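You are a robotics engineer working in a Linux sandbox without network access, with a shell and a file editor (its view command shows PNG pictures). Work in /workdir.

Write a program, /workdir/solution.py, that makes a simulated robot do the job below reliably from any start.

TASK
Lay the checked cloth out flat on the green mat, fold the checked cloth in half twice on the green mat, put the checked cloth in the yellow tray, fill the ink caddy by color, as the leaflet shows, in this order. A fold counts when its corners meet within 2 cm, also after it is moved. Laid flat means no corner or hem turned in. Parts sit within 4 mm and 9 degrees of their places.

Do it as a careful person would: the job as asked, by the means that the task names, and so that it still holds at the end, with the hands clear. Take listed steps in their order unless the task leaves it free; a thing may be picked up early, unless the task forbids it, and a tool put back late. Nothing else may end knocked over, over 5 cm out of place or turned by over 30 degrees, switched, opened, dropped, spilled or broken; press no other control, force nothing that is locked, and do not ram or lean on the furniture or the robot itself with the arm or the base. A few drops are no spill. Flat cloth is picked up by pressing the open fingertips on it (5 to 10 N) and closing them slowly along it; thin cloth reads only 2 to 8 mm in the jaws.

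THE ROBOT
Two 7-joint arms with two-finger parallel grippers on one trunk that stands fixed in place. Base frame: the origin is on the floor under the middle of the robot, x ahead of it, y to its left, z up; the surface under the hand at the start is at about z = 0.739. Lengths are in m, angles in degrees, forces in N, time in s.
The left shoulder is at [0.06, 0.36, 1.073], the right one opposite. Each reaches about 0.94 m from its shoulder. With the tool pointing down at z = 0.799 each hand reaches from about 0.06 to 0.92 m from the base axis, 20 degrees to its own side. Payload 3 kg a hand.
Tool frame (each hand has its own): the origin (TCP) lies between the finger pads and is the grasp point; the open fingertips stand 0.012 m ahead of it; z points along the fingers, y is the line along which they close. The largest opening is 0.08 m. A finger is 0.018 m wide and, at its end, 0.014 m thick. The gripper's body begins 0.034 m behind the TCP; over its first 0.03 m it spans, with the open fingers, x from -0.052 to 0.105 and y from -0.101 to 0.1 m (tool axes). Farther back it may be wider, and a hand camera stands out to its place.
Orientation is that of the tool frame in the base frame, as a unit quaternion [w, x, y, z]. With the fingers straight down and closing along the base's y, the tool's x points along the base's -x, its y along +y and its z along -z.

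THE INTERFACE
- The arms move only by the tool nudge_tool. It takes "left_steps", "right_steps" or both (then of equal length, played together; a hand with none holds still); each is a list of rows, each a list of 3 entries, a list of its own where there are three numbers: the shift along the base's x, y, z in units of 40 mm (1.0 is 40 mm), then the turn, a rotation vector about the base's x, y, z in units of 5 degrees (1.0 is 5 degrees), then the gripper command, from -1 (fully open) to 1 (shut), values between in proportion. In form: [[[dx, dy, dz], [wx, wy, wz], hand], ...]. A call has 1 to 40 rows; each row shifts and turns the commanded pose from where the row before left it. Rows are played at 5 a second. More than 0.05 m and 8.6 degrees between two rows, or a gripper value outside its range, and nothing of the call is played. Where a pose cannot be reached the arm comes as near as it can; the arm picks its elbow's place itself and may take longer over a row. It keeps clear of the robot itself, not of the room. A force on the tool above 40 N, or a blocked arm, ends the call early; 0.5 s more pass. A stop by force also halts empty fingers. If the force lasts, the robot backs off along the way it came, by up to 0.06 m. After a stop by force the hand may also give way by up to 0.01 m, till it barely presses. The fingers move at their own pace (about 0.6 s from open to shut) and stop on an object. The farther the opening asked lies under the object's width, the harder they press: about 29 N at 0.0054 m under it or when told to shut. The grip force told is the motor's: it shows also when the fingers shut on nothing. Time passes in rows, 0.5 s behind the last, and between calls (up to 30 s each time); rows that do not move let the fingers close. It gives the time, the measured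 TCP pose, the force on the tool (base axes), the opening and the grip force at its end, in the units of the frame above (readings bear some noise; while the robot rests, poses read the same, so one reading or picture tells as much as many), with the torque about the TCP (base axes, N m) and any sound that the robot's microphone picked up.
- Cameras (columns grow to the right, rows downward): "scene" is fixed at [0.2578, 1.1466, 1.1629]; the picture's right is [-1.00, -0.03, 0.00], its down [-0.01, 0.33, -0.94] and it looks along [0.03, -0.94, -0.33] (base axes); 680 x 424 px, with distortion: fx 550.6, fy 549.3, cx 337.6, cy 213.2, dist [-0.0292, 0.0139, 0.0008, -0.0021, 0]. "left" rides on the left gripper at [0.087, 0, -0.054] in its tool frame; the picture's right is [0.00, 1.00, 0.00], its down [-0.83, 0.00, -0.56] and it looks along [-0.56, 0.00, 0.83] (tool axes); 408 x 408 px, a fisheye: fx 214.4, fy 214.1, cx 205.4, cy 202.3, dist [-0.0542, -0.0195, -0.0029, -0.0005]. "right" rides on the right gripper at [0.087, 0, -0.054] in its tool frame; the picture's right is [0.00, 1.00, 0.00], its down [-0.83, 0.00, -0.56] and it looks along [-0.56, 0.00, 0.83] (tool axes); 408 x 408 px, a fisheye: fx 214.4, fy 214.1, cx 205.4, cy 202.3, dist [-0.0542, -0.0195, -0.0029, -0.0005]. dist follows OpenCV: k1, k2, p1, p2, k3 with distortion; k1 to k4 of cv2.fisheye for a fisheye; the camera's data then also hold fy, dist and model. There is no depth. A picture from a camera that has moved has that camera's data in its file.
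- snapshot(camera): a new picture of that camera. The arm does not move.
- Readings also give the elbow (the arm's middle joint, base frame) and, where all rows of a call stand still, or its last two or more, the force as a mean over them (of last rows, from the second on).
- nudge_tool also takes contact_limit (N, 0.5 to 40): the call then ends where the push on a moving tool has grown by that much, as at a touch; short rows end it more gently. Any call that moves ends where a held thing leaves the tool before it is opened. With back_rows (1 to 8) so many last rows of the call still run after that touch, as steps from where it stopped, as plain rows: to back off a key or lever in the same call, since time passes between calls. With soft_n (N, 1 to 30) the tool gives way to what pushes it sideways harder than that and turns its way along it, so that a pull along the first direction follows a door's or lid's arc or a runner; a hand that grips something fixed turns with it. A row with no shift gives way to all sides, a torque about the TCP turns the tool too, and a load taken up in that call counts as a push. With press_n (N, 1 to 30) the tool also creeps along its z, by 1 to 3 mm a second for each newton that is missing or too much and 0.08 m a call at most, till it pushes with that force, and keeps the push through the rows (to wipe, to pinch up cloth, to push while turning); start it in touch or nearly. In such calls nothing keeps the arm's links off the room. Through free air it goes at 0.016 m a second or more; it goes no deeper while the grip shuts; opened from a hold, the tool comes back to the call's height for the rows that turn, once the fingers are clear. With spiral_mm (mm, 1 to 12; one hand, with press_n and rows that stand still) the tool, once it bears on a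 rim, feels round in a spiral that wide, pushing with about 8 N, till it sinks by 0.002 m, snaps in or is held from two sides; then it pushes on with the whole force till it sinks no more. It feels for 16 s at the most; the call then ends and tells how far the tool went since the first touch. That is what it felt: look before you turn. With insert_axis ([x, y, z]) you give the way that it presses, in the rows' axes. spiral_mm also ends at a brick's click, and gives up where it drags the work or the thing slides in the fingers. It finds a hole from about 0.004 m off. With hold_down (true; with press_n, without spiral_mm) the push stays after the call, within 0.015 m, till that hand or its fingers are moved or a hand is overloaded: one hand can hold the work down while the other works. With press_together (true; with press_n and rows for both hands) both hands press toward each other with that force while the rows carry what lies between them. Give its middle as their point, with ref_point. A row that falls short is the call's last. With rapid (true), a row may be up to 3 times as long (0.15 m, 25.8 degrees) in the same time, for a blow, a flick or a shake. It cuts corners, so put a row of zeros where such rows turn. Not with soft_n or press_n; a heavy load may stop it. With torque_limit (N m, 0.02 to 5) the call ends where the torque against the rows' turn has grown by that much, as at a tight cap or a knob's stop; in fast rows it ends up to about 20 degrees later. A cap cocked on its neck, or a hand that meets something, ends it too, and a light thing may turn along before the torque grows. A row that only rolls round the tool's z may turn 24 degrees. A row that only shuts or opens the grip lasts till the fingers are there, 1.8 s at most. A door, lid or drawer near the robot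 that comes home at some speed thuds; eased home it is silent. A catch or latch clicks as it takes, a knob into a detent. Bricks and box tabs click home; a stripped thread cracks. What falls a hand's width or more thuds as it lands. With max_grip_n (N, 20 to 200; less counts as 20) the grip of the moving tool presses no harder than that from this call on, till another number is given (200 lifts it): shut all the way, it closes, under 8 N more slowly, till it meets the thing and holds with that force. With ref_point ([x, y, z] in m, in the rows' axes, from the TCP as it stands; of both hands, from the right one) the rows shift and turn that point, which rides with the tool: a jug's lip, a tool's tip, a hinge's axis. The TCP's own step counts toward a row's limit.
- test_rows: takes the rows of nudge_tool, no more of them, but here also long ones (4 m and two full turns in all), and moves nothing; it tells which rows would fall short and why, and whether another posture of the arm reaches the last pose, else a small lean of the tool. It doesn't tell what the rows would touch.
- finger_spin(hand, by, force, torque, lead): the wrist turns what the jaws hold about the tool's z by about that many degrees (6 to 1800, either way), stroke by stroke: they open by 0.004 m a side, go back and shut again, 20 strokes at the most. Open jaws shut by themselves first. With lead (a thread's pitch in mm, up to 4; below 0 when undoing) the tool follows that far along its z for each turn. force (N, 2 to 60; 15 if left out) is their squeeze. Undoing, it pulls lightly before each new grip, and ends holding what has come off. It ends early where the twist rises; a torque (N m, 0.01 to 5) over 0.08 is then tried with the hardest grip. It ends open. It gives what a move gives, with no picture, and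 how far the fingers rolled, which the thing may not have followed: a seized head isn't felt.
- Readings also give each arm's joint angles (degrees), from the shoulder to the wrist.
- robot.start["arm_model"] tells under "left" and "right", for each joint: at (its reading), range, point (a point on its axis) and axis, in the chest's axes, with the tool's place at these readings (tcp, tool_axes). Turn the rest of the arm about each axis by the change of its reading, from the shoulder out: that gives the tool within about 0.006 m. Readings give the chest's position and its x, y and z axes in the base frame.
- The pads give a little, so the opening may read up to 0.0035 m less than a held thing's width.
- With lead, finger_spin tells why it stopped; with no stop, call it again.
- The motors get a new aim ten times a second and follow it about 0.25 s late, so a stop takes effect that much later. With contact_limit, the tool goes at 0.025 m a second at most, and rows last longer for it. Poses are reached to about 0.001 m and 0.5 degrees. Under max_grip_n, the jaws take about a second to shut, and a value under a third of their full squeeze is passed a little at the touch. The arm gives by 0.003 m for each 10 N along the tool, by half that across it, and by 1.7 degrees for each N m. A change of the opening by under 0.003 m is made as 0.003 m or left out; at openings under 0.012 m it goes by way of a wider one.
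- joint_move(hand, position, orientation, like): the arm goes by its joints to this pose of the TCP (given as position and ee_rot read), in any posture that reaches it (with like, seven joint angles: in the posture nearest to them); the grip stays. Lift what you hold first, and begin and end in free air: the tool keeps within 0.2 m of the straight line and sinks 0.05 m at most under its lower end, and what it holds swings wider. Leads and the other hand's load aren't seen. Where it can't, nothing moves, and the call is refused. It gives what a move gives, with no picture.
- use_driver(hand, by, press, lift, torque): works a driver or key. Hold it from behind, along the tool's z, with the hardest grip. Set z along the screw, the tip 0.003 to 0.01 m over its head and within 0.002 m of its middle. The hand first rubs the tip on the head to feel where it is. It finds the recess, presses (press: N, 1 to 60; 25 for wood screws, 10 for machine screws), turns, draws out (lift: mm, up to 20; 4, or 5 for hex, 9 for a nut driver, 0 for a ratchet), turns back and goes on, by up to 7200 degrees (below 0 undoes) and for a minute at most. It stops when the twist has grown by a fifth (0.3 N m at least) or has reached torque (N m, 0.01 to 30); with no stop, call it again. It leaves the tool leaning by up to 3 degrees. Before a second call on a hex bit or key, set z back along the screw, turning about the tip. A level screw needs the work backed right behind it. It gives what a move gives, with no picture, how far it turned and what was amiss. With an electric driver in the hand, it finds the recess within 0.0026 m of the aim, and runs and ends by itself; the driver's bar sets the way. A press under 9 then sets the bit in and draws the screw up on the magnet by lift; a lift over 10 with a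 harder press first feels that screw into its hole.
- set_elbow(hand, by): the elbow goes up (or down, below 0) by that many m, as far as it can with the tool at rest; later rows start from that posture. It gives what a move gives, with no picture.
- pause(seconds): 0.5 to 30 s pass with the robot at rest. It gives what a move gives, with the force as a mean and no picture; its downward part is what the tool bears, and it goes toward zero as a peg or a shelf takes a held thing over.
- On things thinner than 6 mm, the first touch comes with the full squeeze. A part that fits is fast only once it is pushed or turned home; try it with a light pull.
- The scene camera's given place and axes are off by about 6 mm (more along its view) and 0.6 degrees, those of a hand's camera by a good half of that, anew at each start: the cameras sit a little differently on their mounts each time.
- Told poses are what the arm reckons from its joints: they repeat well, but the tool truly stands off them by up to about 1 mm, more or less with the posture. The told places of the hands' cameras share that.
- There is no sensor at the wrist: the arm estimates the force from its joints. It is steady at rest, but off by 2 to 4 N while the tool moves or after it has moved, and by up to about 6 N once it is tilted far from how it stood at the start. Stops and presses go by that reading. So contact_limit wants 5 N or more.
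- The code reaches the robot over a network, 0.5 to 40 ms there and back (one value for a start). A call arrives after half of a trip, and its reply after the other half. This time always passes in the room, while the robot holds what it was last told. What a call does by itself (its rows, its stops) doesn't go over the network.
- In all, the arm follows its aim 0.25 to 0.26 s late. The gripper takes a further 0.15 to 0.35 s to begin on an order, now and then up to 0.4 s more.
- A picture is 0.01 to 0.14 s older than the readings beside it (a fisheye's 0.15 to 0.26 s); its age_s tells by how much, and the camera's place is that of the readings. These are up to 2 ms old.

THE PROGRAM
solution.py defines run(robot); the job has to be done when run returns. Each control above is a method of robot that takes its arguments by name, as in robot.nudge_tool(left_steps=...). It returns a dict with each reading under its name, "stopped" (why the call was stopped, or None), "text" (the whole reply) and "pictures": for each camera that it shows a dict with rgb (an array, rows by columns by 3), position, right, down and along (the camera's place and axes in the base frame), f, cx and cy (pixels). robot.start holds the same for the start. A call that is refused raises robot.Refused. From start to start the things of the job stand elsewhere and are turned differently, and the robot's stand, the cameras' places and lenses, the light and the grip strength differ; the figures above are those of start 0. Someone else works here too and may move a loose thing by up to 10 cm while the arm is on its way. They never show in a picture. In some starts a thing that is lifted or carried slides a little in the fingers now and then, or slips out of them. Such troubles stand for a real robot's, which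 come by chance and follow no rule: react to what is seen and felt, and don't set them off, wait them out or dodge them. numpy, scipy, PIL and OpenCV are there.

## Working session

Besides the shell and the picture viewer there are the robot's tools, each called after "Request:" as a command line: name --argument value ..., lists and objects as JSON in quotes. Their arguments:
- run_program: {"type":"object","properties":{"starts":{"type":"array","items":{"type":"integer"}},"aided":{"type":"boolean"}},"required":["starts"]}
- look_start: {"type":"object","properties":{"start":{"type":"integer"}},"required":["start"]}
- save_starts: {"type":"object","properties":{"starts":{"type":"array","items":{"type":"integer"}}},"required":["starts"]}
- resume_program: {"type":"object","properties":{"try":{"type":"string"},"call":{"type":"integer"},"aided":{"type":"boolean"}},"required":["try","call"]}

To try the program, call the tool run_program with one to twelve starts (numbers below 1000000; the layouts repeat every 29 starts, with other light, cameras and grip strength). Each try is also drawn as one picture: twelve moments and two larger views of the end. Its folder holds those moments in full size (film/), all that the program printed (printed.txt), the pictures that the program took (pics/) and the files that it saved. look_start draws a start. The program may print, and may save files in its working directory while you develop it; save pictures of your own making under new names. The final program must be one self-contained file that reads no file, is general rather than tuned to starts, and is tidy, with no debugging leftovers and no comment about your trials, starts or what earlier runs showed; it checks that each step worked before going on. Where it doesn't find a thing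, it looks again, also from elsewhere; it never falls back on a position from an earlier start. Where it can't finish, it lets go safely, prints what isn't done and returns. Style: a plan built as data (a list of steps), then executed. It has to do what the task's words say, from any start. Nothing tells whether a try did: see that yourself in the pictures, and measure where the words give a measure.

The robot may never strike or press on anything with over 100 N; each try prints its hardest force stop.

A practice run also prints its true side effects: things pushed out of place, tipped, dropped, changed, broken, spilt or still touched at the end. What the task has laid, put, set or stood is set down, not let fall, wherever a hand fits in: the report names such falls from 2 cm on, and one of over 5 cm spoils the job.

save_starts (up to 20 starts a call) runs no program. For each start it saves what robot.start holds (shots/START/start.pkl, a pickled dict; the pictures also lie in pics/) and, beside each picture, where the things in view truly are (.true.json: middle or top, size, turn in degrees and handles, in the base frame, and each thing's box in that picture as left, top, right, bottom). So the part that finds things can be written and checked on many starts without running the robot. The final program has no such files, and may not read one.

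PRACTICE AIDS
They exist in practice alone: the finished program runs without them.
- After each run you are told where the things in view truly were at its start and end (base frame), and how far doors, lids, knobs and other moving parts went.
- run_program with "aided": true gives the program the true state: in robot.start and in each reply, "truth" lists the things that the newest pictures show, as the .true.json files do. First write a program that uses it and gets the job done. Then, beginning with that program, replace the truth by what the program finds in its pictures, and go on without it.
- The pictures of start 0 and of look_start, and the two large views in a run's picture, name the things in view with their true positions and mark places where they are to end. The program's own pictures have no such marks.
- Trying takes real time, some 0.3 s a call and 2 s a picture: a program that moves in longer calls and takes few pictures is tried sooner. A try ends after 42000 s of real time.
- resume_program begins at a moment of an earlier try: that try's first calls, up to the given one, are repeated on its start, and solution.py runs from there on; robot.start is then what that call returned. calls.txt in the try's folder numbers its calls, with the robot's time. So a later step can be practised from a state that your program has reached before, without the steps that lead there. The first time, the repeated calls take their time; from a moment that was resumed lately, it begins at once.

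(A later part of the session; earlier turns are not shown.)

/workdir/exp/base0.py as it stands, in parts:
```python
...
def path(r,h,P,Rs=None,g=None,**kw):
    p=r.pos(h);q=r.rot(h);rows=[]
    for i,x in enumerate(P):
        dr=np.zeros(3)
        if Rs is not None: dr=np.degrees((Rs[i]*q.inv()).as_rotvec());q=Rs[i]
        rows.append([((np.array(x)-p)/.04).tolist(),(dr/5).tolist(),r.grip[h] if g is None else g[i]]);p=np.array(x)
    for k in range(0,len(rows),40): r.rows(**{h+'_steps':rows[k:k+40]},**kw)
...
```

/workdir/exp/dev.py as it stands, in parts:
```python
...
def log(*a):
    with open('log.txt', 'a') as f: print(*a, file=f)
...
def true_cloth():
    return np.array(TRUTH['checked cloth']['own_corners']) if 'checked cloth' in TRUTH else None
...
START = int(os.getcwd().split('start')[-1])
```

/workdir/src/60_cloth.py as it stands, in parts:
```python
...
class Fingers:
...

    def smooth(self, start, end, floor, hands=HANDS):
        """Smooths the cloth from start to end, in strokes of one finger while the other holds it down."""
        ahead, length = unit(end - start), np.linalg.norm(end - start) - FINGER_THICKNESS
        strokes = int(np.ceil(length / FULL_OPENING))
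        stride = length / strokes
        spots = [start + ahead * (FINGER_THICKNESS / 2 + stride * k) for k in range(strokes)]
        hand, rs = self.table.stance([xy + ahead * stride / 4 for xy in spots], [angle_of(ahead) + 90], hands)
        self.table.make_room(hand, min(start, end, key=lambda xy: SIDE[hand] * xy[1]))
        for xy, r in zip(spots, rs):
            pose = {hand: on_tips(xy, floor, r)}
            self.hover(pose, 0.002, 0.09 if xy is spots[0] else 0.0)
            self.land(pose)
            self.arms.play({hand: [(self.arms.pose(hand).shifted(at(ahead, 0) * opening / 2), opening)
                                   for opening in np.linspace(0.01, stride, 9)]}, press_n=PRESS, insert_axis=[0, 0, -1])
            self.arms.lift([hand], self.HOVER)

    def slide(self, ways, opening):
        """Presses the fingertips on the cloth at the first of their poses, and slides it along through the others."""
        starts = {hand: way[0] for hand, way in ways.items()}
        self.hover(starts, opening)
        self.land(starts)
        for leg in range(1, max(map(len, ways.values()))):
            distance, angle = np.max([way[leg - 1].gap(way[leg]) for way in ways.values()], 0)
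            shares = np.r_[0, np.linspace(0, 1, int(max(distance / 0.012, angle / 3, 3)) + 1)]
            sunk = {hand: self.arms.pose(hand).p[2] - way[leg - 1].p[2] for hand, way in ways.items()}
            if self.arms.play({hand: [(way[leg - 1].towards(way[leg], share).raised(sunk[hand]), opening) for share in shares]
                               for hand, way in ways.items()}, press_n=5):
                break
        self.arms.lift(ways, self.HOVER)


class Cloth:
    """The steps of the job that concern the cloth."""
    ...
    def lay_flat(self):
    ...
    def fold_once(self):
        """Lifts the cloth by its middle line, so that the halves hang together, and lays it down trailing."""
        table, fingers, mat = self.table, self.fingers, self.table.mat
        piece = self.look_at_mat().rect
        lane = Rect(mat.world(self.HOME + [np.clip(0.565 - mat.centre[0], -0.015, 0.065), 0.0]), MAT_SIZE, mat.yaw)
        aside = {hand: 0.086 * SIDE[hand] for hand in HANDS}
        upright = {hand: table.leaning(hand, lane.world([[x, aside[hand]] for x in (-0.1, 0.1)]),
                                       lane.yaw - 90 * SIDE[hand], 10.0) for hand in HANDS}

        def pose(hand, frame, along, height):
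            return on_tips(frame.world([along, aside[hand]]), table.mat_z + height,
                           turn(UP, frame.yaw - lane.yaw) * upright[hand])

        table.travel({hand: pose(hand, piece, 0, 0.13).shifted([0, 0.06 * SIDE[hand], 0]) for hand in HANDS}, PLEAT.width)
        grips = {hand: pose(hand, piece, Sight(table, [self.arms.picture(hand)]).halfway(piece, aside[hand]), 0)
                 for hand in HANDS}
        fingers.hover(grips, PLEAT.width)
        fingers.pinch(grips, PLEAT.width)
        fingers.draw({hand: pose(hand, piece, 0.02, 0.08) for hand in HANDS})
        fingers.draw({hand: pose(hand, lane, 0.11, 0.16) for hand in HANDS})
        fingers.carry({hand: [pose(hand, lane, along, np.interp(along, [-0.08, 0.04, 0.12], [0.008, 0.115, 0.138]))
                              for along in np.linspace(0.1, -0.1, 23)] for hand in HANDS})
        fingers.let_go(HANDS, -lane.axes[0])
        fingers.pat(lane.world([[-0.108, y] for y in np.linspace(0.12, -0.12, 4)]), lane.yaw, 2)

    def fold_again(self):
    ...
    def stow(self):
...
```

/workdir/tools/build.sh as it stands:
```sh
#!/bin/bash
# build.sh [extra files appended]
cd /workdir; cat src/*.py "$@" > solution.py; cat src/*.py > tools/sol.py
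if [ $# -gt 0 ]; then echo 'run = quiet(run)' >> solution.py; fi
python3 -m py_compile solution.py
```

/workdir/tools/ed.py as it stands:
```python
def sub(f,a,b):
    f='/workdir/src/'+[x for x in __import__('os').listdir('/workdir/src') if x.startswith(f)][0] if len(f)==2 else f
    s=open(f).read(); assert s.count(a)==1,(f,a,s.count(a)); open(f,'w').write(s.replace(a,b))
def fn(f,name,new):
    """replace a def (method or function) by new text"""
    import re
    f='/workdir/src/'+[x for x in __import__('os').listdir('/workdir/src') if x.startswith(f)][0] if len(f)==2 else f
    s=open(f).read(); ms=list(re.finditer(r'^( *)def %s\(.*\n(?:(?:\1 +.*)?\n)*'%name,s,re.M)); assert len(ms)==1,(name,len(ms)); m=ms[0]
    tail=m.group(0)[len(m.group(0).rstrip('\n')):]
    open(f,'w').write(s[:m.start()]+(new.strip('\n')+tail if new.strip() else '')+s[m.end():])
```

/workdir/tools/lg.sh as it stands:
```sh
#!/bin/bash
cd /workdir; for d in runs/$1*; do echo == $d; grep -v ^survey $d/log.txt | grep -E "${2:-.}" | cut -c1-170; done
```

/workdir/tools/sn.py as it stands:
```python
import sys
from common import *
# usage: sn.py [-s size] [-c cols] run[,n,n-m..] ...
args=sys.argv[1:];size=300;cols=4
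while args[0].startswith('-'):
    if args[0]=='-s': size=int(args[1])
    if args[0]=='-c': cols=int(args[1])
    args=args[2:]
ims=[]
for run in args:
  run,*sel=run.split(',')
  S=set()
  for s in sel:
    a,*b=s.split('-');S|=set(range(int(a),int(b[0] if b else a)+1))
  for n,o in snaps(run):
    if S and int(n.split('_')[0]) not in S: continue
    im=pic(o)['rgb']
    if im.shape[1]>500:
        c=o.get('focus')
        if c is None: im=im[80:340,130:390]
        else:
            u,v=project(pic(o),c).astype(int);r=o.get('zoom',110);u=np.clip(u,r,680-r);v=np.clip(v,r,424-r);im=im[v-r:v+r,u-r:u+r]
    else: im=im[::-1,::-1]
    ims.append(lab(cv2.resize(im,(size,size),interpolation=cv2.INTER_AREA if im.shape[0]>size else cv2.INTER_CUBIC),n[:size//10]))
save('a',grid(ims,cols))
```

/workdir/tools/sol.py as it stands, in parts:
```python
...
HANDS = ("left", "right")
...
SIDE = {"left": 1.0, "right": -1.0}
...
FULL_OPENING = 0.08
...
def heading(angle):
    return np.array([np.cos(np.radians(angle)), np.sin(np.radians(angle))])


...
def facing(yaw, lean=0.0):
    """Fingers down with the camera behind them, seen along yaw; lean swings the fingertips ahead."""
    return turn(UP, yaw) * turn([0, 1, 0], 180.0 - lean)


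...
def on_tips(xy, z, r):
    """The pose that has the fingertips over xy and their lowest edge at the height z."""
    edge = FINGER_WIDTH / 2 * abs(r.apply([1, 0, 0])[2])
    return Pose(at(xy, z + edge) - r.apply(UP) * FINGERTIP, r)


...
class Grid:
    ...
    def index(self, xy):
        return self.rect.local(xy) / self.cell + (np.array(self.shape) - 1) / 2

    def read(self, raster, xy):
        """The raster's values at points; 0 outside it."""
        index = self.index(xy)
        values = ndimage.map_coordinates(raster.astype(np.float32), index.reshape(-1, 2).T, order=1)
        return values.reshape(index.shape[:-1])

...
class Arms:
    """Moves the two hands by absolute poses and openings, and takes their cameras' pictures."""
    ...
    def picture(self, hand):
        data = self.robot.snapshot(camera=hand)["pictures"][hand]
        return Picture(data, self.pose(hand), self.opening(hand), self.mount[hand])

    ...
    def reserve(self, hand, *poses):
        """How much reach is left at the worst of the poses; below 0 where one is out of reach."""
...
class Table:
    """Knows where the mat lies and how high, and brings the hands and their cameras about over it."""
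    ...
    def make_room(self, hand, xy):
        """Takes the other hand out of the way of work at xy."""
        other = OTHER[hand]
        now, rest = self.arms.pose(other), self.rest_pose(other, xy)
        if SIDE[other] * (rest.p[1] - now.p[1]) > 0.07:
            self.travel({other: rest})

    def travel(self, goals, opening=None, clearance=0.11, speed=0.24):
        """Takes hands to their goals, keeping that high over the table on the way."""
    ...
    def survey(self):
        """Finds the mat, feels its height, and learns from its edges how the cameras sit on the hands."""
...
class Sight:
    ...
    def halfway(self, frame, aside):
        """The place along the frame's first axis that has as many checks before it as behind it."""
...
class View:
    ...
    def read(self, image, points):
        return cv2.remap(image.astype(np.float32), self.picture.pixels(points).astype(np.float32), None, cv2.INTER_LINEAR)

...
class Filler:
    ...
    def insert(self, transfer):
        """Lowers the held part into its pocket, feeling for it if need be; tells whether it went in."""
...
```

Request:
resume_program --try "075_start17" --call 159 --aided true

```text
start 17: the program ran to its end; ended at 330 s after 47 calls; force stops 0; side effects: none; picture: runs/076_start17/film.png
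truly, at the start (base frame, m): checked cloth middle [0.431, 0.513, 0.731], its own corners [[0.336, 0.67, 0.669], [0.327, 0.375, 0.664], [0.568, 0.362, 0.741], [0.575, 0.66, 0.738]], 85% lying open; green mat top [0.549, 0.167, 0.739], turned -89.0 degrees; yellow tray top [0.678, 0.545, 0.741], turned -98.0 degrees; pink ink cube middle [0.389, -0.11, 0.748], turned -92.0 degrees; pink dauber middle [0.464, -0.246, 0.763], turned -101.0 degrees; pink ink refill middle [0.484, -0.053, 0.767], turned 138.0 degrees; yellow ink cube middle [0.397, -0.203, 0.748], turned -113.0 degrees; yellow dauber middle [0.534, -0.082, 0.763], turned 20.0 degrees; yellow ink refill middle [0.521, -0.184, 0.767], turned -3.0 degrees; blue ink cube middle [0.463, -0.174, 0.748], turned 164.0 degrees; blue dauber middle [0.446, -0.112, 0.763], turned 83.0 degrees; blue ink refill middle [0.518, -0.238, 0.767], turned 103.0 degrees; oak ink caddy middle [0.65, -0.157, 0.748], turned -89.0 degrees; yellow tray middle [0.678, 0.545, 0.751], turned -98.0 degrees; ink caddy leaflet middle [0.881, -0.029, 0.87], turned -95.0 degrees
truly, at the end (base frame, m): checked cloth middle [0.681, 0.535, 0.746], its own corners [[0.751, 0.452, 0.752], [0.738, 0.454, 0.742], [0.74, 0.457, 0.743], [0.728, 0.449, 0.747]], 28% lying open; green mat top [0.549, 0.167, 0.739], turned -89.0 degrees; yellow tray top [0.678, 0.545, 0.741], turned -98.0 degrees; pink ink cube middle [0.389, -0.11, 0.748], turned -92.0 degrees; pink dauber middle [0.464, -0.246, 0.763], turned -101.0 degrees; pink ink refill middle [0.484, -0.053, 0.767], turned 138.0 degrees; yellow ink cube middle [0.397, -0.203, 0.748], turned -113.0 degrees; yellow dauber middle [0.534, -0.082, 0.763], turned 20.0 degrees; yellow ink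 refill middle [0.521, -0.184, 0.767], turned -3.0 degrees; blue ink cube middle [0.463, -0.174, 0.748], turned 164.0 degrees; blue dauber middle [0.446, -0.112, 0.763], turned 83.0 degrees; blue ink refill middle [0.518, -0.238, 0.767], turned 103.0 degrees; yellow tray middle [0.678, 0.545, 0.751], turned -98.0 degrees; folded blue baby t-shirt middle [0.538, 0.761, 0.766]; folded blue baby t-shirt middle [0.533, 0.755, 0.747]; oak ink caddy middle [0.65, -0.157, 0.748], turned -89.0 degrees
```

Request:
resume_program --try "075_start19" --call 159 --aided true

```text
start 19: the program ran to its end; ended at 336 s after 47 calls; force stops 0; side effects: none; picture: runs/077_start19/film.png
truly, at the start (base frame, m): checked cloth middle [0.389, 0.403, 0.744], its own corners [[0.286, 0.56, 0.686], [0.273, 0.258, 0.694], [0.532, 0.252, 0.752], [0.532, 0.555, 0.749]], 89% lying open; green mat top [0.485, 0.057, 0.75], turned -92.0 degrees; yellow tray top [0.645, 0.421, 0.752], turned -88.0 degrees; pink ink cube middle [0.439, -0.372, 0.759], turned -151.0 degrees; pink dauber middle [0.381, -0.353, 0.774], turned 102.0 degrees; pink ink refill middle [0.371, -0.181, 0.778], turned -151.0 degrees; yellow ink cube middle [0.309, -0.357, 0.759], turned 65.0 degrees; yellow dauber middle [0.334, -0.242, 0.774], turned -70.0 degrees; yellow ink refill middle [0.452, -0.316, 0.778], turned -88.0 degrees; blue ink cube middle [0.436, -0.196, 0.759], turned -20.0 degrees; blue dauber middle [0.405, -0.257, 0.774], turned 17.0 degrees; blue ink refill middle [0.323, -0.295, 0.778], turned -94.0 degrees; ink caddy leaflet middle [0.82, -0.124, 0.881], turned -91.0 degrees; yellow tray middle [0.645, 0.421, 0.762], turned -88.0 degrees; oak ink caddy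 middle [0.571, -0.271, 0.759], turned -92.0 degrees; folded blue baby t-shirt middle [0.502, 0.651, 0.777]
truly, at the end (base frame, m): checked cloth middle [0.661, 0.406, 0.758], its own corners [[0.746, 0.347, 0.789], [0.721, 0.344, 0.753], [0.72, 0.332, 0.755], [0.731, 0.33, 0.768]], 28% lying open; green mat top [0.485, 0.057, 0.75], turned -92.0 degrees; yellow tray top [0.646, 0.421, 0.752], turned -88.0 degrees; pink ink cube middle [0.439, -0.372, 0.759], turned -151.0 degrees; pink dauber middle [0.381, -0.353, 0.774], turned 102.0 degrees; pink ink refill middle [0.371, -0.181, 0.778], turned -151.0 degrees; yellow ink cube middle [0.309, -0.357, 0.759], turned 65.0 degrees; yellow dauber middle [0.334, -0.242, 0.774], turned -70.0 degrees; yellow ink refill middle [0.452, -0.316, 0.778], turned -88.0 degrees; blue ink cube middle [0.436, -0.196, 0.759], turned -20.0 degrees; blue dauber middle [0.405, -0.257, 0.774], turned 17.0 degrees; blue ink refill middle [0.323, -0.295, 0.778], turned -94.0 degrees; yellow tray middle [0.646, 0.421, 0.762], turned -88.0 degrees; folded blue baby t-shirt middle [0.502, 0.651, 0.777]; folded blue baby t-shirt middle [0.496, 0.645, 0.758]; oak ink caddy middle [0.571, -0.271, 0.759], turned -92.0 degrees
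```

```bash
cd /workdir; tools/lg.sh 076; tools/lg.sh 077; cd tools; python3 sn.py -s 300 -c 6 076_start17 077_start19
```

```text
== runs/076_start17
ALL4 23 [[-1,5,2],[-22,0,6],[-1,7,8]]
   sight [2] at [131,373] size [136,141] yaw -9.6 area 0.22 gaps [3,3,2,3]
288 c17 #3 smooth ALL4 30 [[-1,5,2],[-21,-1,6],[7,9,8]] top 19 0.27
306 c30 #4 smooth ALL4 24 [[-1,3,2],[-21,-9,6],[0,-7,14]] top 21 0.27
324 c43 #5 smooth ALL4 24 [[2,3,1],[-9,-6,5],[13,0,10]] top 22 0.28
   sight [6] at [136,369] size [143,139] yaw -7.7 area 0.22 gaps [3,6,9,4]
== runs/077_start19
ALL4 22 [[-3,-1,3],[-14,-4,14],[7,4,15]]
   sight [2] at [148,365] size [147,142] yaw 3.8 area 0.23 gaps [3,6,5,2]
294 c17 #3 smooth ALL4 31 [[-2,-2,3],[-7,-4,15],[21,8,13]] top 26 0.27
312 c30 #4 smooth ALL4 31 [[-8,-14,2],[-10,-15,24],[16,-12,22]] top 30 0.27
330 c43 #5 smooth ALL4 45 [[-1,-12,2],[10,-14,15],[25,2,36]] top 40 0.28
   sight [6] at [162,355] size [167,144] yaw 3.3 area 0.27 gaps [10,17,7,3]
```

View /workdir/v/a.png

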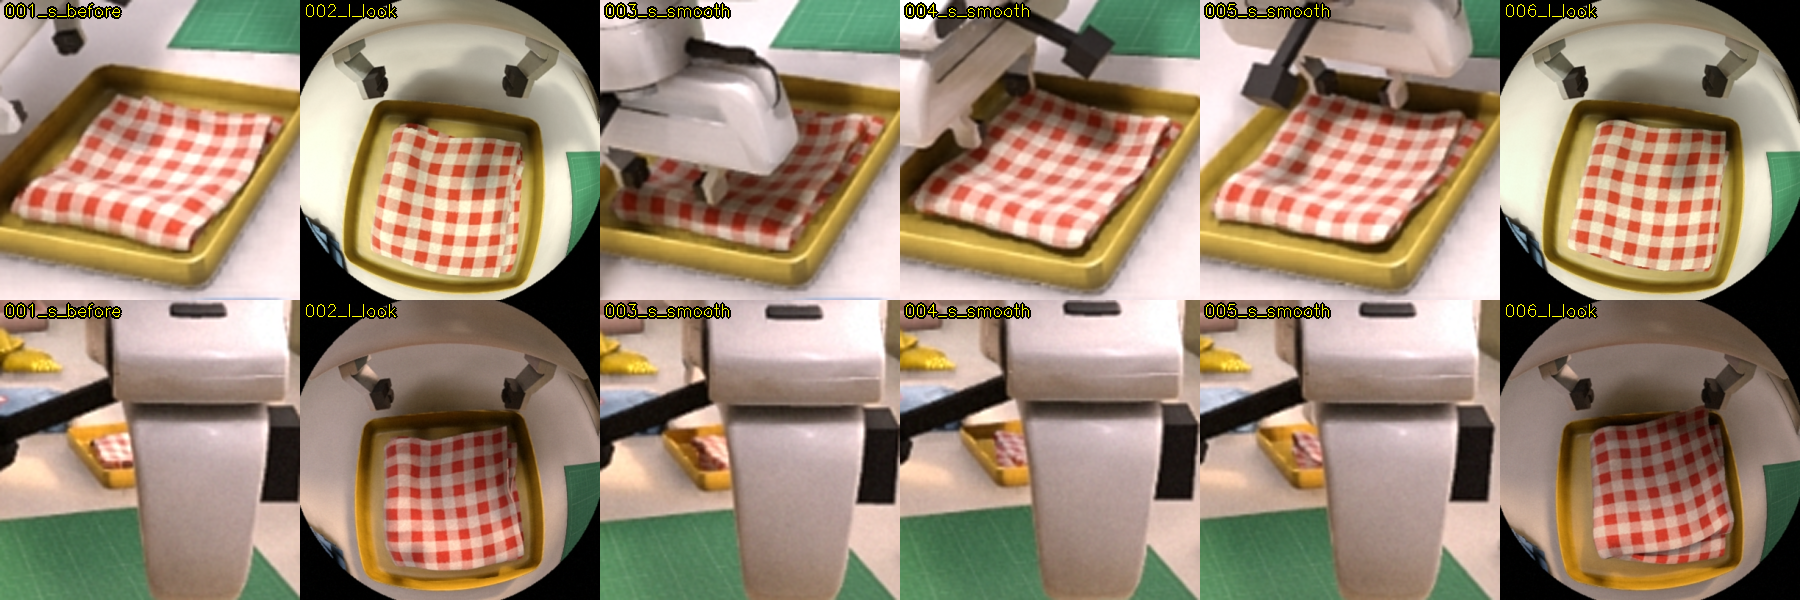

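```bash
cd /workdir && python3 - <<'E'
import sys; sys.path.insert(0,'tools')
from ed import *
s=open('src/60_cloth.py').read()
i=s.index('    def smooth');j=s.index('    def slide')
open('exp/smooth_method.txt','w').write(s[i:j])
fn('60','smooth','')
sub('60','.halfway(piece, aside[hand]), 0)','.halfway(piece, aside[hand]) + BIAS[hand], 0)')
E
cat >> exp/dev.py <<'E'
def closeup(t, xy, yaw, hand=None, h=0.022):
    a = t.arms; r = facing(yaw, 22)
    pose = on_tips(np.asarray(xy)[:2] + 0.005 * heading(yaw), t.mat_z + h, r)
    hand = hand or max(HANDS, key=lambda k: min(a.reserve(k, pose), 0.05) + 0.001 * SIDE[k])
    if a.reserve(hand, pose) < 0.01: return
    t.make_room(hand, xy); t.travel({hand: pose}, FULL_OPENING); a.picture(hand)
E
cat > exp/e23.py <<'E'
ASIDE=0.01
HEM=0.056
V={0:0,1:0,2:0, 5:1,8:1,9:1, 10:2,11:2,12:2}[START]
BIAS=dict(zip(HANDS,np.array([(-7,-2),(-6,-6),(-11,-3)][V])/1000))
def run(robot):
    a=Arms(robot);t=Table(a);t.survey();c=Cloth(t);log('pat BIAS',BIAS)
    c.lay_flat();c.fold_once()
    closeup(t,true_cloth()[0]-[0.09,0,0],t.mat.yaw-90)
    c.fold_again()
    closeup(t,true_cloth()[0]-[0.07,0,0],t.mat.yaw+90)
    c.stow()
E
tools/build.sh exp/dev.py exp/e23.py
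```

```text
(no output)
```

Request:
run_program --starts '[0,1,2,5,8,9,10,11,12]' --aided true

```text
start 0: the program ran to its end; ended at 292 s after 158 calls; force stops 0; side effects: none; picture: runs/078_start0/film.png
truly, at the start (base frame, m): checked cloth middle [0.328, 0.424, 0.734], its own corners [[0.221, 0.569, 0.667], [0.217, 0.268, 0.691], [0.48, 0.283, 0.742], [0.459, 0.585, 0.74]], 89% lying open; green mat top [0.433, 0.11, 0.741], turned -91.0 degrees; yellow tray top [0.581, 0.479, 0.743], turned -79.0 degrees; pink ink cube middle [0.265, -0.217, 0.75], turned -97.0 degrees; pink dauber middle [0.362, -0.264, 0.765], turned -29.0 degrees; pink ink refill middle [0.402, -0.15, 0.769], turned -87.0 degrees; yellow ink cube middle [0.3, -0.275, 0.75], turned 171.0 degrees; yellow dauber middle [0.316, -0.115, 0.765], turned -15.0 degrees; yellow ink refill middle [0.414, -0.245, 0.769], turned -78.0 degrees; blue ink cube middle [0.259, -0.155, 0.75], turned 32.0 degrees; blue dauber middle [0.318, -0.182, 0.765], turned -92.0 degrees; blue ink refill middle [0.356, -0.317, 0.769], turned -41.0 degrees; ink caddy leaflet middle [0.772, -0.036, 0.872], turned -104.0 degrees; oak ink caddy middle [0.526, -0.216, 0.75], turned -91.0 degrees; yellow tray middle [0.581, 0.479, 0.753], turned -79.0 degrees
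truly, at the end (base frame, m): checked cloth middle [0.582, 0.477, 0.749], its own corners [[0.672, 0.428, 0.757], [0.667, 0.424, 0.744], [0.669, 0.426, 0.745], [0.659, 0.417, 0.753]], 27% lying open; green mat top [0.433, 0.11, 0.741], turned -91.0 degrees; yellow tray top [0.581, 0.479, 0.743], turned -79.0 degrees; pink ink cube middle [0.265, -0.217, 0.75], turned -97.0 degrees; pink dauber middle [0.362, -0.264, 0.765], turned -29.0 degrees; pink ink refill middle [0.402, -0.15, 0.769], turned -87.0 degrees; yellow ink cube middle [0.3, -0.275, 0.75], turned 171.0 degrees; yellow dauber middle [0.316, -0.115, 0.765], turned -15.0 degrees; yellow ink refill middle [0.414, -0.245, 0.769], turned -78.0 degrees; blue ink cube middle [0.259, -0.155, 0.75], turned 32.0 degrees; blue dauber middle [0.318, -0.182, 0.765], turned -92.0 degrees; blue ink refill middle [0.356, -0.317, 0.769], turned -41.0 degrees; yellow tray middle [0.581, 0.479, 0.753], turned -79.0 degrees; oak ink caddy middle [0.526, -0.216, 0.75], turned -91.0 degrees; folded blue baby t-shirt middle [0.438, 0.704, 0.768]; folded blue baby t-shirt middle [0.432, 0.698, 0.749]

start 1: the program ran to its end; ended at 258 s after 150 calls; force stops 1, the hardest at 42 N; side effects: none; picture: runs/078_start1/film.png
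truly, at the start (base frame, m): checked cloth middle [0.368, 0.483, 0.728], its own corners [[0.255, 0.632, 0.669], [0.271, 0.331, 0.674], [0.52, 0.344, 0.736], [0.498, 0.645, 0.734]], 88% lying open; green mat top [0.493, 0.154, 0.735], turned -87.0 degrees; yellow tray top [0.636, 0.489, 0.737], turned -98.0 degrees; pink ink cube middle [0.346, -0.169, 0.744], turned 147.0 degrees; pink dauber middle [0.404, -0.158, 0.759], turned 121.0 degrees; pink ink refill middle [0.467, -0.12, 0.763], turned -83.0 degrees; yellow ink cube middle [0.329, -0.251, 0.744], turned -7.0 degrees; yellow dauber middle [0.39, -0.102, 0.759], turned -155.0 degrees; yellow ink refill middle [0.459, -0.168, 0.763], turned -171.0 degrees; blue ink cube middle [0.455, -0.219, 0.744], turned 49.0 degrees; blue dauber middle [0.397, -0.262, 0.759], turned -72.0 degrees; blue ink refill middle [0.464, -0.279, 0.763], turned -136.0 degrees; yellow tray middle [0.636, 0.489, 0.747], turned -98.0 degrees; oak ink caddy middle [0.605, -0.166, 0.744], turned -87.0 degrees; folded blue baby t-shirt middle [0.462, 0.747, 0.762]
truly, at the end (base frame, m): checked cloth middle [0.651, 0.532, 0.744], its own corners [[0.764, 0.593, 0.771], [0.705, 0.429, 0.738], [0.707, 0.429, 0.739], [0.705, 0.452, 0.746]], 33% lying open; green mat top [0.493, 0.154, 0.735], turned -87.0 degrees; yellow tray top [0.64, 0.517, 0.737], turned -97.0 degrees; pink ink cube middle [0.346, -0.169, 0.744], turned 147.0 degrees; pink dauber middle [0.404, -0.158, 0.759], turned 121.0 degrees; pink ink refill middle [0.467, -0.12, 0.763], turned -83.0 degrees; yellow ink cube middle [0.329, -0.251, 0.744], turned -7.0 degrees; yellow dauber middle [0.39, -0.102, 0.759], turned -155.0 degrees; yellow ink refill middle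 [0.459, -0.168, 0.763], turned -171.0 degrees; blue ink cube middle [0.455, -0.219, 0.744], turned 49.0 degrees; blue dauber middle [0.397, -0.262, 0.759], turned -72.0 degrees; blue ink refill middle [0.464, -0.279, 0.763], turned -136.0 degrees; yellow tray middle [0.64, 0.517, 0.747], turned -97.0 degrees; folded blue baby t-shirt middle [0.462, 0.747, 0.762]; folded blue baby t-shirt middle [0.457, 0.741, 0.743]; oak ink caddy middle [0.605, -0.166, 0.744], turned -87.0 degrees

start 2: the program ran to its end; ended at 283 s after 160 calls; force stops 0; side effects: none; picture: runs/078_start2/film.png
truly, at the start (base frame, m): checked cloth middle [0.51, 0.307, 0.736], its own corners [[0.386, 0.465, 0.695], [0.42, 0.168, 0.667], [0.654, 0.159, 0.744], [0.639, 0.458, 0.761]], 86% lying open; green mat top [0.653, 0.005, 0.743], turned -84.0 degrees; yellow tray top [0.749, 0.385, 0.745], turned -82.0 degrees; pink ink cube middle [0.603, -0.45, 0.751], turned 2.0 degrees; pink dauber middle [0.613, -0.398, 0.767], turned -86.0 degrees; pink ink refill middle [0.542, -0.25, 0.771], turned 33.0 degrees; yellow ink cube middle [0.528, -0.401, 0.751], turned -85.0 degrees; yellow dauber middle [0.556, -0.331, 0.767], turned 116.0 degrees; yellow ink refill middle [0.657, -0.344, 0.771], turned 4.0 degrees; blue ink cube middle [0.61, -0.257, 0.751], turned 98.0 degrees; blue dauber middle [0.659, -0.257, 0.767], turned -86.0 degrees; blue ink refill middle [0.683, -0.407, 0.771], turned -60.0 degrees; yellow tray middle [0.749, 0.385, 0.755], turned -82.0 degrees; oak ink caddy middle [0.786, -0.307, 0.752], turned -84.0 degrees
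truly, at the end (base frame, m): checked cloth middle [0.746, 0.38, 0.75], its own corners [[0.831, 0.322, 0.758], [0.824, 0.316, 0.746], [0.824, 0.315, 0.747], [0.814, 0.313, 0.752]], 26% lying open; green mat top [0.653, 0.005, 0.743], turned -84.0 degrees; yellow tray top [0.749, 0.385, 0.745], turned -82.0 degrees; pink ink cube middle [0.603, -0.45, 0.751], turned 2.0 degrees; pink dauber middle [0.613, -0.398, 0.767], turned -86.0 degrees; pink ink refill middle [0.542, -0.25, 0.771], turned 33.0 degrees; yellow ink cube middle [0.528, -0.401, 0.751], turned -85.0 degrees; yellow dauber middle [0.556, -0.331, 0.767], turned 116.0 degrees; yellow ink refill middle [0.657, -0.344, 0.771], turned 4.0 degrees; blue ink cube middle [0.61, -0.257, 0.751], turned 98.0 degrees; blue dauber middle [0.659, -0.257, 0.767], turned -86.0 degrees; blue ink refill middle [0.683, -0.407, 0.771], turned -60.0 degrees; yellow tray middle [0.749, 0.385, 0.755], turned -82.0 degrees; folded blue baby t-shirt middle [0.584, 0.595, 0.769]; folded blue baby t-shirt middle [0.579, 0.588, 0.75]; ink caddy leaflet middle [0.969, 0.036, 0.873], turned -89.0 degrees

start 5: the program ran to its end; ended at 290 s after 155 calls; force stops 0; side effects: none; picture: runs/078_start5/film.png
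truly, at the start (base frame, m): checked cloth middle [0.365, 0.325, 0.732], its own corners [[0.281, 0.491, 0.668], [0.256, 0.192, 0.665], [0.488, 0.16, 0.743], [0.519, 0.461, 0.741]], 83% lying open; green mat top [0.449, -0.013, 0.742], turned -96.0 degrees; yellow tray top [0.659, 0.288, 0.744], turned -105.0 degrees; pink ink cube middle [0.335, -0.282, 0.75], turned 35.0 degrees; pink dauber middle [0.379, -0.371, 0.766], turned 0.0 degrees; pink ink refill middle [0.405, -0.255, 0.77], turned 51.0 degrees; yellow ink cube middle [0.23, -0.397, 0.75], turned 109.0 degrees; yellow dauber middle [0.276, -0.313, 0.766], turned -92.0 degrees; yellow ink refill middle [0.304, -0.402, 0.77], turned 77.0 degrees; blue ink cube middle [0.276, -0.242, 0.75], turned -88.0 degrees; blue dauber middle [0.33, -0.348, 0.766], turned 88.0 degrees; blue ink refill middle [0.223, -0.264, 0.77], turned -114.0 degrees; ink caddy leaflet middle [0.771, -0.235, 0.873], turned -90.0 degrees; oak ink caddy middle [0.512, -0.346, 0.751], turned -96.0 degrees; yellow tray middle [0.659, 0.288, 0.754], turned -105.0 degrees
truly, at the end (base frame, m): checked cloth middle [0.658, 0.289, 0.75], its own corners [[0.727, 0.21, 0.756], [0.708, 0.201, 0.745], [0.705, 0.2, 0.746], [0.706, 0.202, 0.75]], 26% lying open; green mat top [0.449, -0.013, 0.742], turned -96.0 degrees; yellow tray top [0.659, 0.288, 0.744], turned -105.0 degrees; pink ink cube middle [0.335, -0.282, 0.75], turned 35.0 degrees; pink dauber middle [0.379, -0.371, 0.766], turned 0.0 degrees; pink ink refill middle [0.405, -0.255, 0.77], turned 51.0 degrees; yellow ink cube middle [0.23, -0.397, 0.75], turned 109.0 degrees; yellow dauber middle [0.276, -0.313, 0.766], turned -92.0 degrees; yellow ink refill middle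 [0.304, -0.402, 0.77], turned 77.0 degrees; blue ink cube middle [0.276, -0.242, 0.75], turned -88.0 degrees; blue dauber middle [0.33, -0.348, 0.766], turned 88.0 degrees; blue ink refill middle [0.223, -0.264, 0.77], turned -114.0 degrees; yellow tray middle [0.659, 0.288, 0.754], turned -105.0 degrees; oak ink caddy middle [0.512, -0.346, 0.751], turned -96.0 degrees; folded blue baby t-shirt middle [0.505, 0.579, 0.769]; folded blue baby t-shirt middle [0.499, 0.573, 0.749]

start 8: the program ran to its end; ended at 265 s after 152 calls; force stops 0; side effects: none; picture: runs/078_start8/film.png
truly, at the start (base frame, m): checked cloth middle [0.363, 0.378, 0.737], its own corners [[0.259, 0.538, 0.681], [0.272, 0.236, 0.667], [0.502, 0.226, 0.747], [0.503, 0.529, 0.745]], 84% lying open; green mat top [0.494, 0.043, 0.746], turned -88.0 degrees; yellow tray top [0.642, 0.406, 0.748], turned -98.0 degrees; pink ink cube middle [0.347, -0.26, 0.755], turned -90.0 degrees; pink dauber middle [0.471, -0.352, 0.77], turned -20.0 degrees; pink ink refill middle [0.468, -0.221, 0.774], turned -158.0 degrees; yellow ink cube middle [0.337, -0.377, 0.755], turned -72.0 degrees; yellow dauber middle [0.403, -0.217, 0.77], turned -149.0 degrees; yellow ink refill middle [0.386, -0.36, 0.774], turned -98.0 degrees; blue ink cube middle [0.346, -0.193, 0.755], turned -11.0 degrees; blue dauber middle [0.47, -0.271, 0.77], turned -74.0 degrees; blue ink refill middle [0.56, -0.392, 0.774], turned -82.0 degrees; oak ink caddy middle [0.603, -0.278, 0.755], turned -88.0 degrees; ink caddy leaflet middle [0.85, -0.051, 0.877], turned -99.0 degrees; yellow tray middle [0.642, 0.406, 0.758], turned -98.0 degrees
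truly, at the end (base frame, m): checked cloth middle [0.639, 0.401, 0.754], its own corners [[0.713, 0.327, 0.759], [0.689, 0.314, 0.749], [0.696, 0.324, 0.751], [0.7, 0.322, 0.754]], 26% lying open; green mat top [0.494, 0.043, 0.746], turned -88.0 degrees; yellow tray top [0.642, 0.406, 0.748], turned -98.0 degrees; pink ink cube middle [0.347, -0.26, 0.755], turned -90.0 degrees; pink dauber middle [0.471, -0.352, 0.77], turned -20.0 degrees; pink ink refill middle [0.468, -0.221, 0.774], turned -158.0 degrees; yellow ink cube middle [0.337, -0.377, 0.755], turned -72.0 degrees; yellow dauber middle [0.403, -0.217, 0.77], turned -149.0 degrees; yellow ink refill middle [0.386, -0.36, 0.774], turned -98.0 degrees; blue ink cube middle [0.346, -0.193, 0.755], turned -11.0 degrees; blue dauber middle [0.47, -0.271, 0.77], turned -74.0 degrees; blue ink refill middle [0.56, -0.392, 0.774], turned -82.0 degrees; yellow tray middle [0.642, 0.406, 0.758], turned -98.0 degrees; folded blue baby t-shirt middle [0.467, 0.636, 0.773]; folded blue baby t-shirt middle [0.462, 0.63, 0.754]; oak ink caddy middle [0.603, -0.278, 0.755], turned -88.0 degrees

start 9: the program ran to its end; ended at 265 s after 152 calls; force stops 0; side effects: none; picture: runs/078_start9/film.png
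truly, at the start (base frame, m): checked cloth middle [0.47, 0.434, 0.748], its own corners [[0.359, 0.582, 0.684], [0.361, 0.284, 0.698], [0.622, 0.301, 0.751], [0.596, 0.592, 0.78]], 84% lying open; green mat top [0.583, 0.126, 0.75], turned -89.0 degrees; yellow tray top [0.675, 0.472, 0.752], turned -92.0 degrees; pink ink cube middle [0.425, -0.186, 0.758], turned -110.0 degrees; pink dauber middle [0.496, -0.255, 0.774], turned -93.0 degrees; pink ink refill middle [0.486, -0.195, 0.778], turned -4.0 degrees; yellow ink cube middle [0.438, -0.264, 0.758], turned 162.0 degrees; yellow dauber middle [0.559, -0.132, 0.774], turned -91.0 degrees; yellow ink refill middle [0.503, -0.094, 0.778], turned 106.0 degrees; blue ink cube middle [0.435, -0.12, 0.758], turned 167.0 degrees; blue dauber middle [0.567, -0.188, 0.774], turned 41.0 degrees; blue ink refill middle [0.551, -0.246, 0.778], turned -86.0 degrees; oak ink caddy middle [0.683, -0.198, 0.759], turned -89.0 degrees; yellow tray middle [0.675, 0.472, 0.762], turned -92.0 degrees; ink caddy leaflet middle [0.921, 0.01, 0.88], turned -100.0 degrees
truly, at the end (base frame, m): checked cloth middle [0.676, 0.47, 0.757], its own corners [[0.749, 0.398, 0.766], [0.742, 0.393, 0.753], [0.741, 0.394, 0.754], [0.74, 0.397, 0.758]], 27% lying open; green mat top [0.583, 0.126, 0.75], turned -89.0 degrees; yellow tray top [0.675, 0.473, 0.752], turned -92.0 degrees; pink ink cube middle [0.425, -0.186, 0.758], turned -110.0 degrees; pink dauber middle [0.496, -0.255, 0.774], turned -93.0 degrees; pink ink refill middle [0.486, -0.195, 0.778], turned -4.0 degrees; yellow ink cube middle [0.438, -0.264, 0.758], turned 162.0 degrees; yellow dauber middle [0.559, -0.132, 0.774], turned -91.0 degrees; yellow ink refill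 middle [0.503, -0.094, 0.778], turned 106.0 degrees; blue ink cube middle [0.435, -0.12, 0.758], turned 167.0 degrees; blue dauber middle [0.567, -0.188, 0.774], turned 41.0 degrees; blue ink refill middle [0.551, -0.246, 0.778], turned -86.0 degrees; yellow tray middle [0.675, 0.473, 0.762], turned -92.0 degrees; folded blue baby t-shirt middle [0.572, 0.72, 0.776]; folded blue baby t-shirt middle [0.567, 0.714, 0.757]; oak ink caddy middle [0.683, -0.198, 0.759], turned -89.0 degrees

start 10: the program ran to its end; ended at 272 s after 152 calls; force stops 0; side effects: none; picture: runs/078_start10/film.png
truly, at the start (base frame, m): checked cloth middle [0.359, 0.494, 0.74], its own corners [[0.254, 0.656, 0.688], [0.271, 0.356, 0.664], [0.497, 0.34, 0.751], [0.5, 0.643, 0.749]], 84% lying open; green mat top [0.503, 0.151, 0.75], turned -86.0 degrees; yellow tray top [0.648, 0.495, 0.752], turned -95.0 degrees; pink ink cube middle [0.348, -0.173, 0.758], turned 76.0 degrees; pink dauber middle [0.486, -0.238, 0.774], turned -99.0 degrees; pink ink refill middle [0.493, -0.184, 0.778], turned -78.0 degrees; yellow ink cube middle [0.368, -0.25, 0.758], turned -133.0 degrees; yellow dauber middle [0.421, -0.089, 0.774], turned 131.0 degrees; yellow ink refill middle [0.409, -0.186, 0.778], turned -143.0 degrees; blue ink cube middle [0.36, -0.088, 0.758], turned -47.0 degrees; blue dauber middle [0.486, -0.133, 0.774], turned -53.0 degrees; blue ink refill middle [0.404, -0.142, 0.778], turned -93.0 degrees; oak ink caddy middle [0.623, -0.166, 0.759], turned -86.0 degrees; ink caddy leaflet middle [0.842, 0.033, 0.881], turned -80.0 degrees; yellow tray middle [0.648, 0.495, 0.762], turned -95.0 degrees
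truly, at the end (base frame, m): checked cloth middle [0.642, 0.503, 0.758], its own corners [[0.678, 0.42, 0.765], [0.688, 0.455, 0.753], [0.683, 0.406, 0.753], [0.701, 0.414, 0.753]], 29% lying open; green mat top [0.503, 0.151, 0.75], turned -86.0 degrees; yellow tray top [0.648, 0.495, 0.752], turned -95.0 degrees; pink ink cube middle [0.348, -0.173, 0.758], turned 76.0 degrees; pink dauber middle [0.486, -0.238, 0.774], turned -99.0 degrees; pink ink refill middle [0.493, -0.184, 0.778], turned -78.0 degrees; yellow ink cube middle [0.368, -0.25, 0.758], turned -133.0 degrees; yellow dauber middle [0.421, -0.089, 0.774], turned 131.0 degrees; yellow ink refill middle [0.409, -0.186, 0.778], turned -143.0 degrees; blue ink cube middle [0.36, -0.088, 0.758], turned -47.0 degrees; blue dauber middle [0.486, -0.133, 0.774], turned -53.0 degrees; blue ink refill middle [0.404, -0.142, 0.778], turned -93.0 degrees; yellow tray middle [0.648, 0.495, 0.762], turned -95.0 degrees; folded blue baby t-shirt middle [0.456, 0.744, 0.777]; folded blue baby t-shirt middle [0.451, 0.737, 0.757]; oak ink caddy middle [0.623, -0.166, 0.759], turned -86.0 degrees

start 11: the program ran to its end; ended at 267 s after 152 calls; force stops 0; side effects: none; picture: runs/078_start11/film.png
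truly, at the start (base frame, m): checked cloth middle [0.451, 0.392, 0.727], its own corners [[0.341, 0.535, 0.66], [0.342, 0.234, 0.686], [0.607, 0.255, 0.735], [0.579, 0.556, 0.733]], 90% lying open; green mat top [0.561, 0.062, 0.734], turned -90.0 degrees; yellow tray top [0.708, 0.434, 0.736], turned -95.0 degrees; pink ink cube middle [0.409, -0.253, 0.742], turned -110.0 degrees; pink dauber middle [0.539, -0.321, 0.758], turned -89.0 degrees; pink ink refill middle [0.546, -0.223, 0.762], turned -165.0 degrees; yellow ink cube middle [0.428, -0.386, 0.742], turned -45.0 degrees; yellow dauber middle [0.524, -0.156, 0.759], turned 158.0 degrees; yellow ink refill middle [0.519, -0.278, 0.762], turned -167.0 degrees; blue ink cube middle [0.468, -0.154, 0.744], turned -49.0 degrees; blue dauber middle [0.49, -0.22, 0.758], turned -7.0 degrees; blue ink refill middle [0.426, -0.324, 0.762], turned 34.0 degrees; oak ink caddy middle [0.658, -0.263, 0.743], turned -90.0 degrees; yellow tray middle [0.708, 0.434, 0.746], turned -95.0 degrees; ink caddy leaflet middle [0.903, 0.0, 0.865], turned -94.0 degrees
truly, at the end (base frame, m): checked cloth middle [0.712, 0.436, 0.742], its own corners [[0.766, 0.358, 0.751], [0.781, 0.372, 0.737], [0.776, 0.349, 0.737], [0.782, 0.358, 0.74]], 28% lying open; green mat top [0.561, 0.062, 0.734], turned -90.0 degrees; yellow tray top [0.708, 0.434, 0.736], turned -95.0 degrees; pink ink cube middle [0.409, -0.253, 0.742], turned -110.0 degrees; pink dauber middle [0.539, -0.321, 0.758], turned -89.0 degrees; pink ink refill middle [0.546, -0.223, 0.762], turned -165.0 degrees; yellow ink cube middle [0.428, -0.386, 0.742], turned -45.0 degrees; yellow dauber middle [0.524, -0.156, 0.759], turned 158.0 degrees; yellow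 ink refill middle [0.519, -0.278, 0.762], turned -167.0 degrees; blue ink cube middle [0.468, -0.154, 0.744], turned -49.0 degrees; blue dauber middle [0.49, -0.22, 0.758], turned -7.0 degrees; blue ink refill middle [0.426, -0.324, 0.762], turned 34.0 degrees; yellow tray middle [0.708, 0.434, 0.746], turned -95.0 degrees; folded blue baby t-shirt middle [0.557, 0.657, 0.761]; folded blue baby t-shirt middle [0.551, 0.65, 0.741]; oak ink caddy middle [0.658, -0.263, 0.743], turned -90.0 degrees

start 12: the program ran to its end; ended at 261 s after 151 calls; force stops 0; side effects: none; picture: runs/078_start12/film.png
truly, at the start (base frame, m): checked cloth middle [0.441, 0.434, 0.738], its own corners [[0.344, 0.607, 0.689], [0.335, 0.307, 0.666], [0.561, 0.266, 0.747], [0.599, 0.566, 0.745]], 85% lying open; green mat top [0.54, 0.103, 0.746], turned -93.0 degrees; yellow tray top [0.745, 0.434, 0.748], turned -125.0 degrees; pink ink cube middle [0.365, -0.214, 0.755], turned -98.0 degrees; pink dauber middle [0.48, -0.213, 0.77], turned -18.0 degrees; pink ink refill middle [0.495, -0.146, 0.774], turned 96.0 degrees; yellow ink cube middle [0.341, -0.272, 0.755], turned -107.0 degrees; yellow dauber middle [0.435, -0.129, 0.77], turned -92.0 degrees; yellow ink refill middle [0.409, -0.271, 0.774], turned 94.0 degrees; blue ink cube middle [0.375, -0.139, 0.755], turned 29.0 degrees; blue dauber middle [0.415, -0.318, 0.77], turned 17.0 degrees; blue ink refill middle [0.471, -0.264, 0.774], turned -155.0 degrees; oak ink caddy middle [0.622, -0.226, 0.755], turned -93.0 degrees; ink caddy leaflet middle [0.878, 0.006, 0.877], turned -106.0 degrees; yellow tray middle [0.745, 0.434, 0.758], turned -125.0 degrees; folded blue baby t-shirt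 middle [0.564, 0.697, 0.773]
truly, at the end (base frame, m): checked cloth middle [0.747, 0.447, 0.756], its own corners [[0.772, 0.361, 0.754], [0.797, 0.411, 0.749], [0.762, 0.35, 0.749], [0.792, 0.347, 0.749]], 27% lying open; green mat top [0.54, 0.103, 0.746], turned -93.0 degrees; yellow tray top [0.745, 0.434, 0.748], turned -125.0 degrees; pink ink cube middle [0.365, -0.214, 0.755], turned -98.0 degrees; pink dauber middle [0.48, -0.213, 0.77], turned -18.0 degrees; pink ink refill middle [0.495, -0.146, 0.774], turned 96.0 degrees; yellow ink cube middle [0.341, -0.272, 0.755], turned -107.0 degrees; yellow dauber middle [0.435, -0.129, 0.77], turned -92.0 degrees; yellow ink refill middle [0.409, -0.271, 0.774], turned 94.0 degrees; blue ink cube middle [0.375, -0.139, 0.755], turned 29.0 degrees; blue dauber middle [0.415, -0.318, 0.77], turned 17.0 degrees; blue ink refill middle [0.471, -0.264, 0.774], turned -155.0 degrees; yellow tray middle [0.745, 0.434, 0.758], turned -125.0 degrees; folded blue baby t-shirt middle [0.564, 0.697, 0.773]; folded blue baby t-shirt middle [0.559, 0.691, 0.754]; oak ink caddy middle [0.622, -0.226, 0.755], turned -93.0 degrees
```

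```bash
cd /workdir && tools/lg.sh 078 'pinch.*(HALF|ALL)|pat|!!' | cut -c1-110
```

```text
== runs/078_start0
pat BIAS {'left': np.float64(-0.007), 'right': np.float64(-0.002)}
154 c87 #22 pat HALF [[10,2,-2],[0,-4,-2]] top 13 0.52
197 c108 #26 pinch 4.9 HALF [[11,0,-10],[0,-2,-2]] top 28 0.5
226 c120 #29 pat ALL4 16 [[0,2,2],[-6,-2,7],[7,4,14]] top 23 0.27
260 c140 #34 pinch 7.0 ALL4 17 [[1,1,2],[-4,-3,7],[9,5,14]] top 42 0.21
289 c154 #36 pat ALL4 17 [[2,2,1],[-9,-5,9],[6,3,13]] top 26 0.27
== runs/078_start1
pat BIAS {'left': np.float64(-0.007), 'right': np.float64(-0.002)}
137 c83 #22 pat HALF [[8,5,-2],[-3,-3,-1]] top 12 0.52
164 c100 #26 pinch 10.5 HALF [[8,4,-4],[-3,-4,-1]] top 30 0.48
192 c112 #29 pat sides [160, 175, 2, 18] top 26 0.36
   !! 254.5 stow._w.pat stopped in row 38 (left hand): the force on the tool passed its limit at 42 N (the rea
254 c146 #36 pat sides [154, 177, 2, 24] top 51 0.33
== runs/078_start10
pat BIAS {'left': np.float64(-0.011), 'right': np.float64(-0.003)}
147 c86 #22 pat HALF [[-28,23,0],[3,20,0]] top 14 0.58
174 c102 #26 pinch 3.1 HALF [[-28,5,-14],[4,20,0]] top 29 0.54
205 c114 #29 pat ALL4 32 [[-2,-22,0],[13,-8,3],[-16,-14,13]] top 21 0.3
240 c134 #34 pinch 4.5 ALL4 24 [[-5,-21,0],[10,-8,3],[-11,-4,12]] top 46 0.24
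268 c148 #36 pat ALL4 49 [[-1,-49,0],[17,-40,0],[-7,-36,12]] top 32 0.29
== runs/078_start11
pat BIAS {'left': np.float64(-0.011), 'right': np.float64(-0.003)}
139 c84 #22 pat HALF [[-11,17,0],[3,15,0]] top 14 0.55
166 c101 #26 pinch 3.0 HALF [[-19,7,-22],[3,15,0]] top 40 0.5
199 c113 #29 pat ALL4 23 [[-1,-17,0],[3,-15,3],[-11,-14,15]] top 22 0.27
235 c134 #34 pinch 7.2 ALL4 21 [[-2,-17,0],[3,-12,3],[-10,-10,15]] top 42 0.23
263 c148 #36 pat ALL4 25 [[-3,-23,0],[2,-14,3],[-14,-15,14]] top 27 0.28
== runs/078_start12
pat BIAS {'left': np.float64(-0.011), 'right': np.float64(-0.003)}
139 c84 #22 pat HALF [[-29,19,0],[20,87,0]] top 19 0.54
164 c100 #26 pinch 3.1 HALF [[-31,-4,-9],[18,87,0]] top 34 0.5
193 c112 #29 pat ALL4 86 [[-28,-82,0],[-3,-71,0],[-33,-62,6]] top 22 0.28
229 c133 #34 pinch 4.7 ALL4 83 [[-25,-79,0],[0,-68,0],[-30,-60,6]] top 48 0.23
257 c147 #36 pat ALL4 70 [[6,-70,0],[33,-55,0],[8,-55,5]] top 32 0.27
== runs/078_start2
pat BIAS {'left': np.float64(-0.007), 'right': np.float64(-0.002)}
150 c88 #22 pat HALF [[9,3,-1],[-1,-2,-1]] top 13 0.52
182 c107 #26 pinch 4.2 HALF [[8,2,-9],[-2,-2,-1]] top 30 0.49
217 c120 #29 pat ALL4 13 [[1,1,1],[-4,1,5],[7,4,10]] top 17 0.27
251 c142 #34 pinch 5.7 ALL4 20 [[1,1,1],[-7,4,5],[10,11,13]] top 44 0.22
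280 c156 #36 pat ALL4 20 [[0,-1,1],[-10,-2,6],[8,5,12]] top 23 0.26
== runs/078_start5
pat BIAS {'left': np.float64(-0.006), 'right': np.float64(-0.006)}
152 c86 #22 pat HALF [[6,6,-2],[2,1,-1]] top 18 0.51
186 c104 #26 pinch 3.2 HALF [[1,12,-24],[2,1,-1]] top 39 0.47
226 c117 #29 pat ALL4 22 [[-1,-2,1],[5,0,5],[17,4,13]] top 29 0.26
259 c137 #34 pinch 9.0 ALL4 25 [[-2,-2,1],[5,1,5],[17,7,14]] top 40 0.22
286 c151 #36 pat ALL4 26 [[-3,-2,1],[-2,0,5],[16,14,11]] top 42 0.26
== runs/078_start8
pat BIAS {'left': np.float64(-0.006), 'right': np.float64(-0.006)}
141 c84 #22 pat HALF [[5,7,-2],[4,4,-1]] top 19 0.51
168 c101 #26 pinch 3.2 HALF [[-8,19,-25],[4,4,-1]] top 43 0.47
202 c114 #29 pat ALL4 17 [[-4,-4,1],[3,-5,5],[8,-3,13]] top 24 0.27
234 c134 #34 pinch 6.1 ALL4 18 [[-4,-5,1],[2,-6,5],[8,-4,14]] top 42 0.2
262 c148 #36 pat ALL4 29 [[6,11,2],[10,9,5],[22,16,10]] top 40 0.26
== runs/078_start9
pat BIAS {'left': np.float64(-0.006), 'right': np.float64(-0.006)}
142 c85 #22 pat HALF [[5,8,-1],[4,1,-1]] top 15 0.51
169 c102 #26 pinch 3.8 HALF [[-6,15,-29],[4,0,-1]] top 42 0.48
198 c114 #29 pat ALL4 13 [[-4,0,1],[-5,-3,5],[2,-3,12]] top 26 0.28
232 c134 #34 pinch 7.4 ALL4 15 [[-4,-1,1],[-5,-1,5],[3,2,14]] top 45 0.21
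262 c148 #36 pat ALL4 16 [[-1,1,1],[-2,4,5],[7,5,13]] top 29 0.27
```

```bash
cd /workdir/tools && ls ../runs/078_start{0,2,9}/*closeup*; python3 sn.py -s 540 -c 3 078_start0,23 078_start2,23 078_start9,23 078_start0,30 078_start2,30 078_start9,30
```

```text
../runs/078_start0/snap023_l_closeup.pkl
../runs/078_start0/snap030_r_closeup.pkl
../runs/078_start2/snap023_l_closeup.pkl
../runs/078_start2/snap030_r_closeup.pkl
../runs/078_start9/snap023_l_closeup.pkl
../runs/078_start9/snap030_r_closeup.pkl
```

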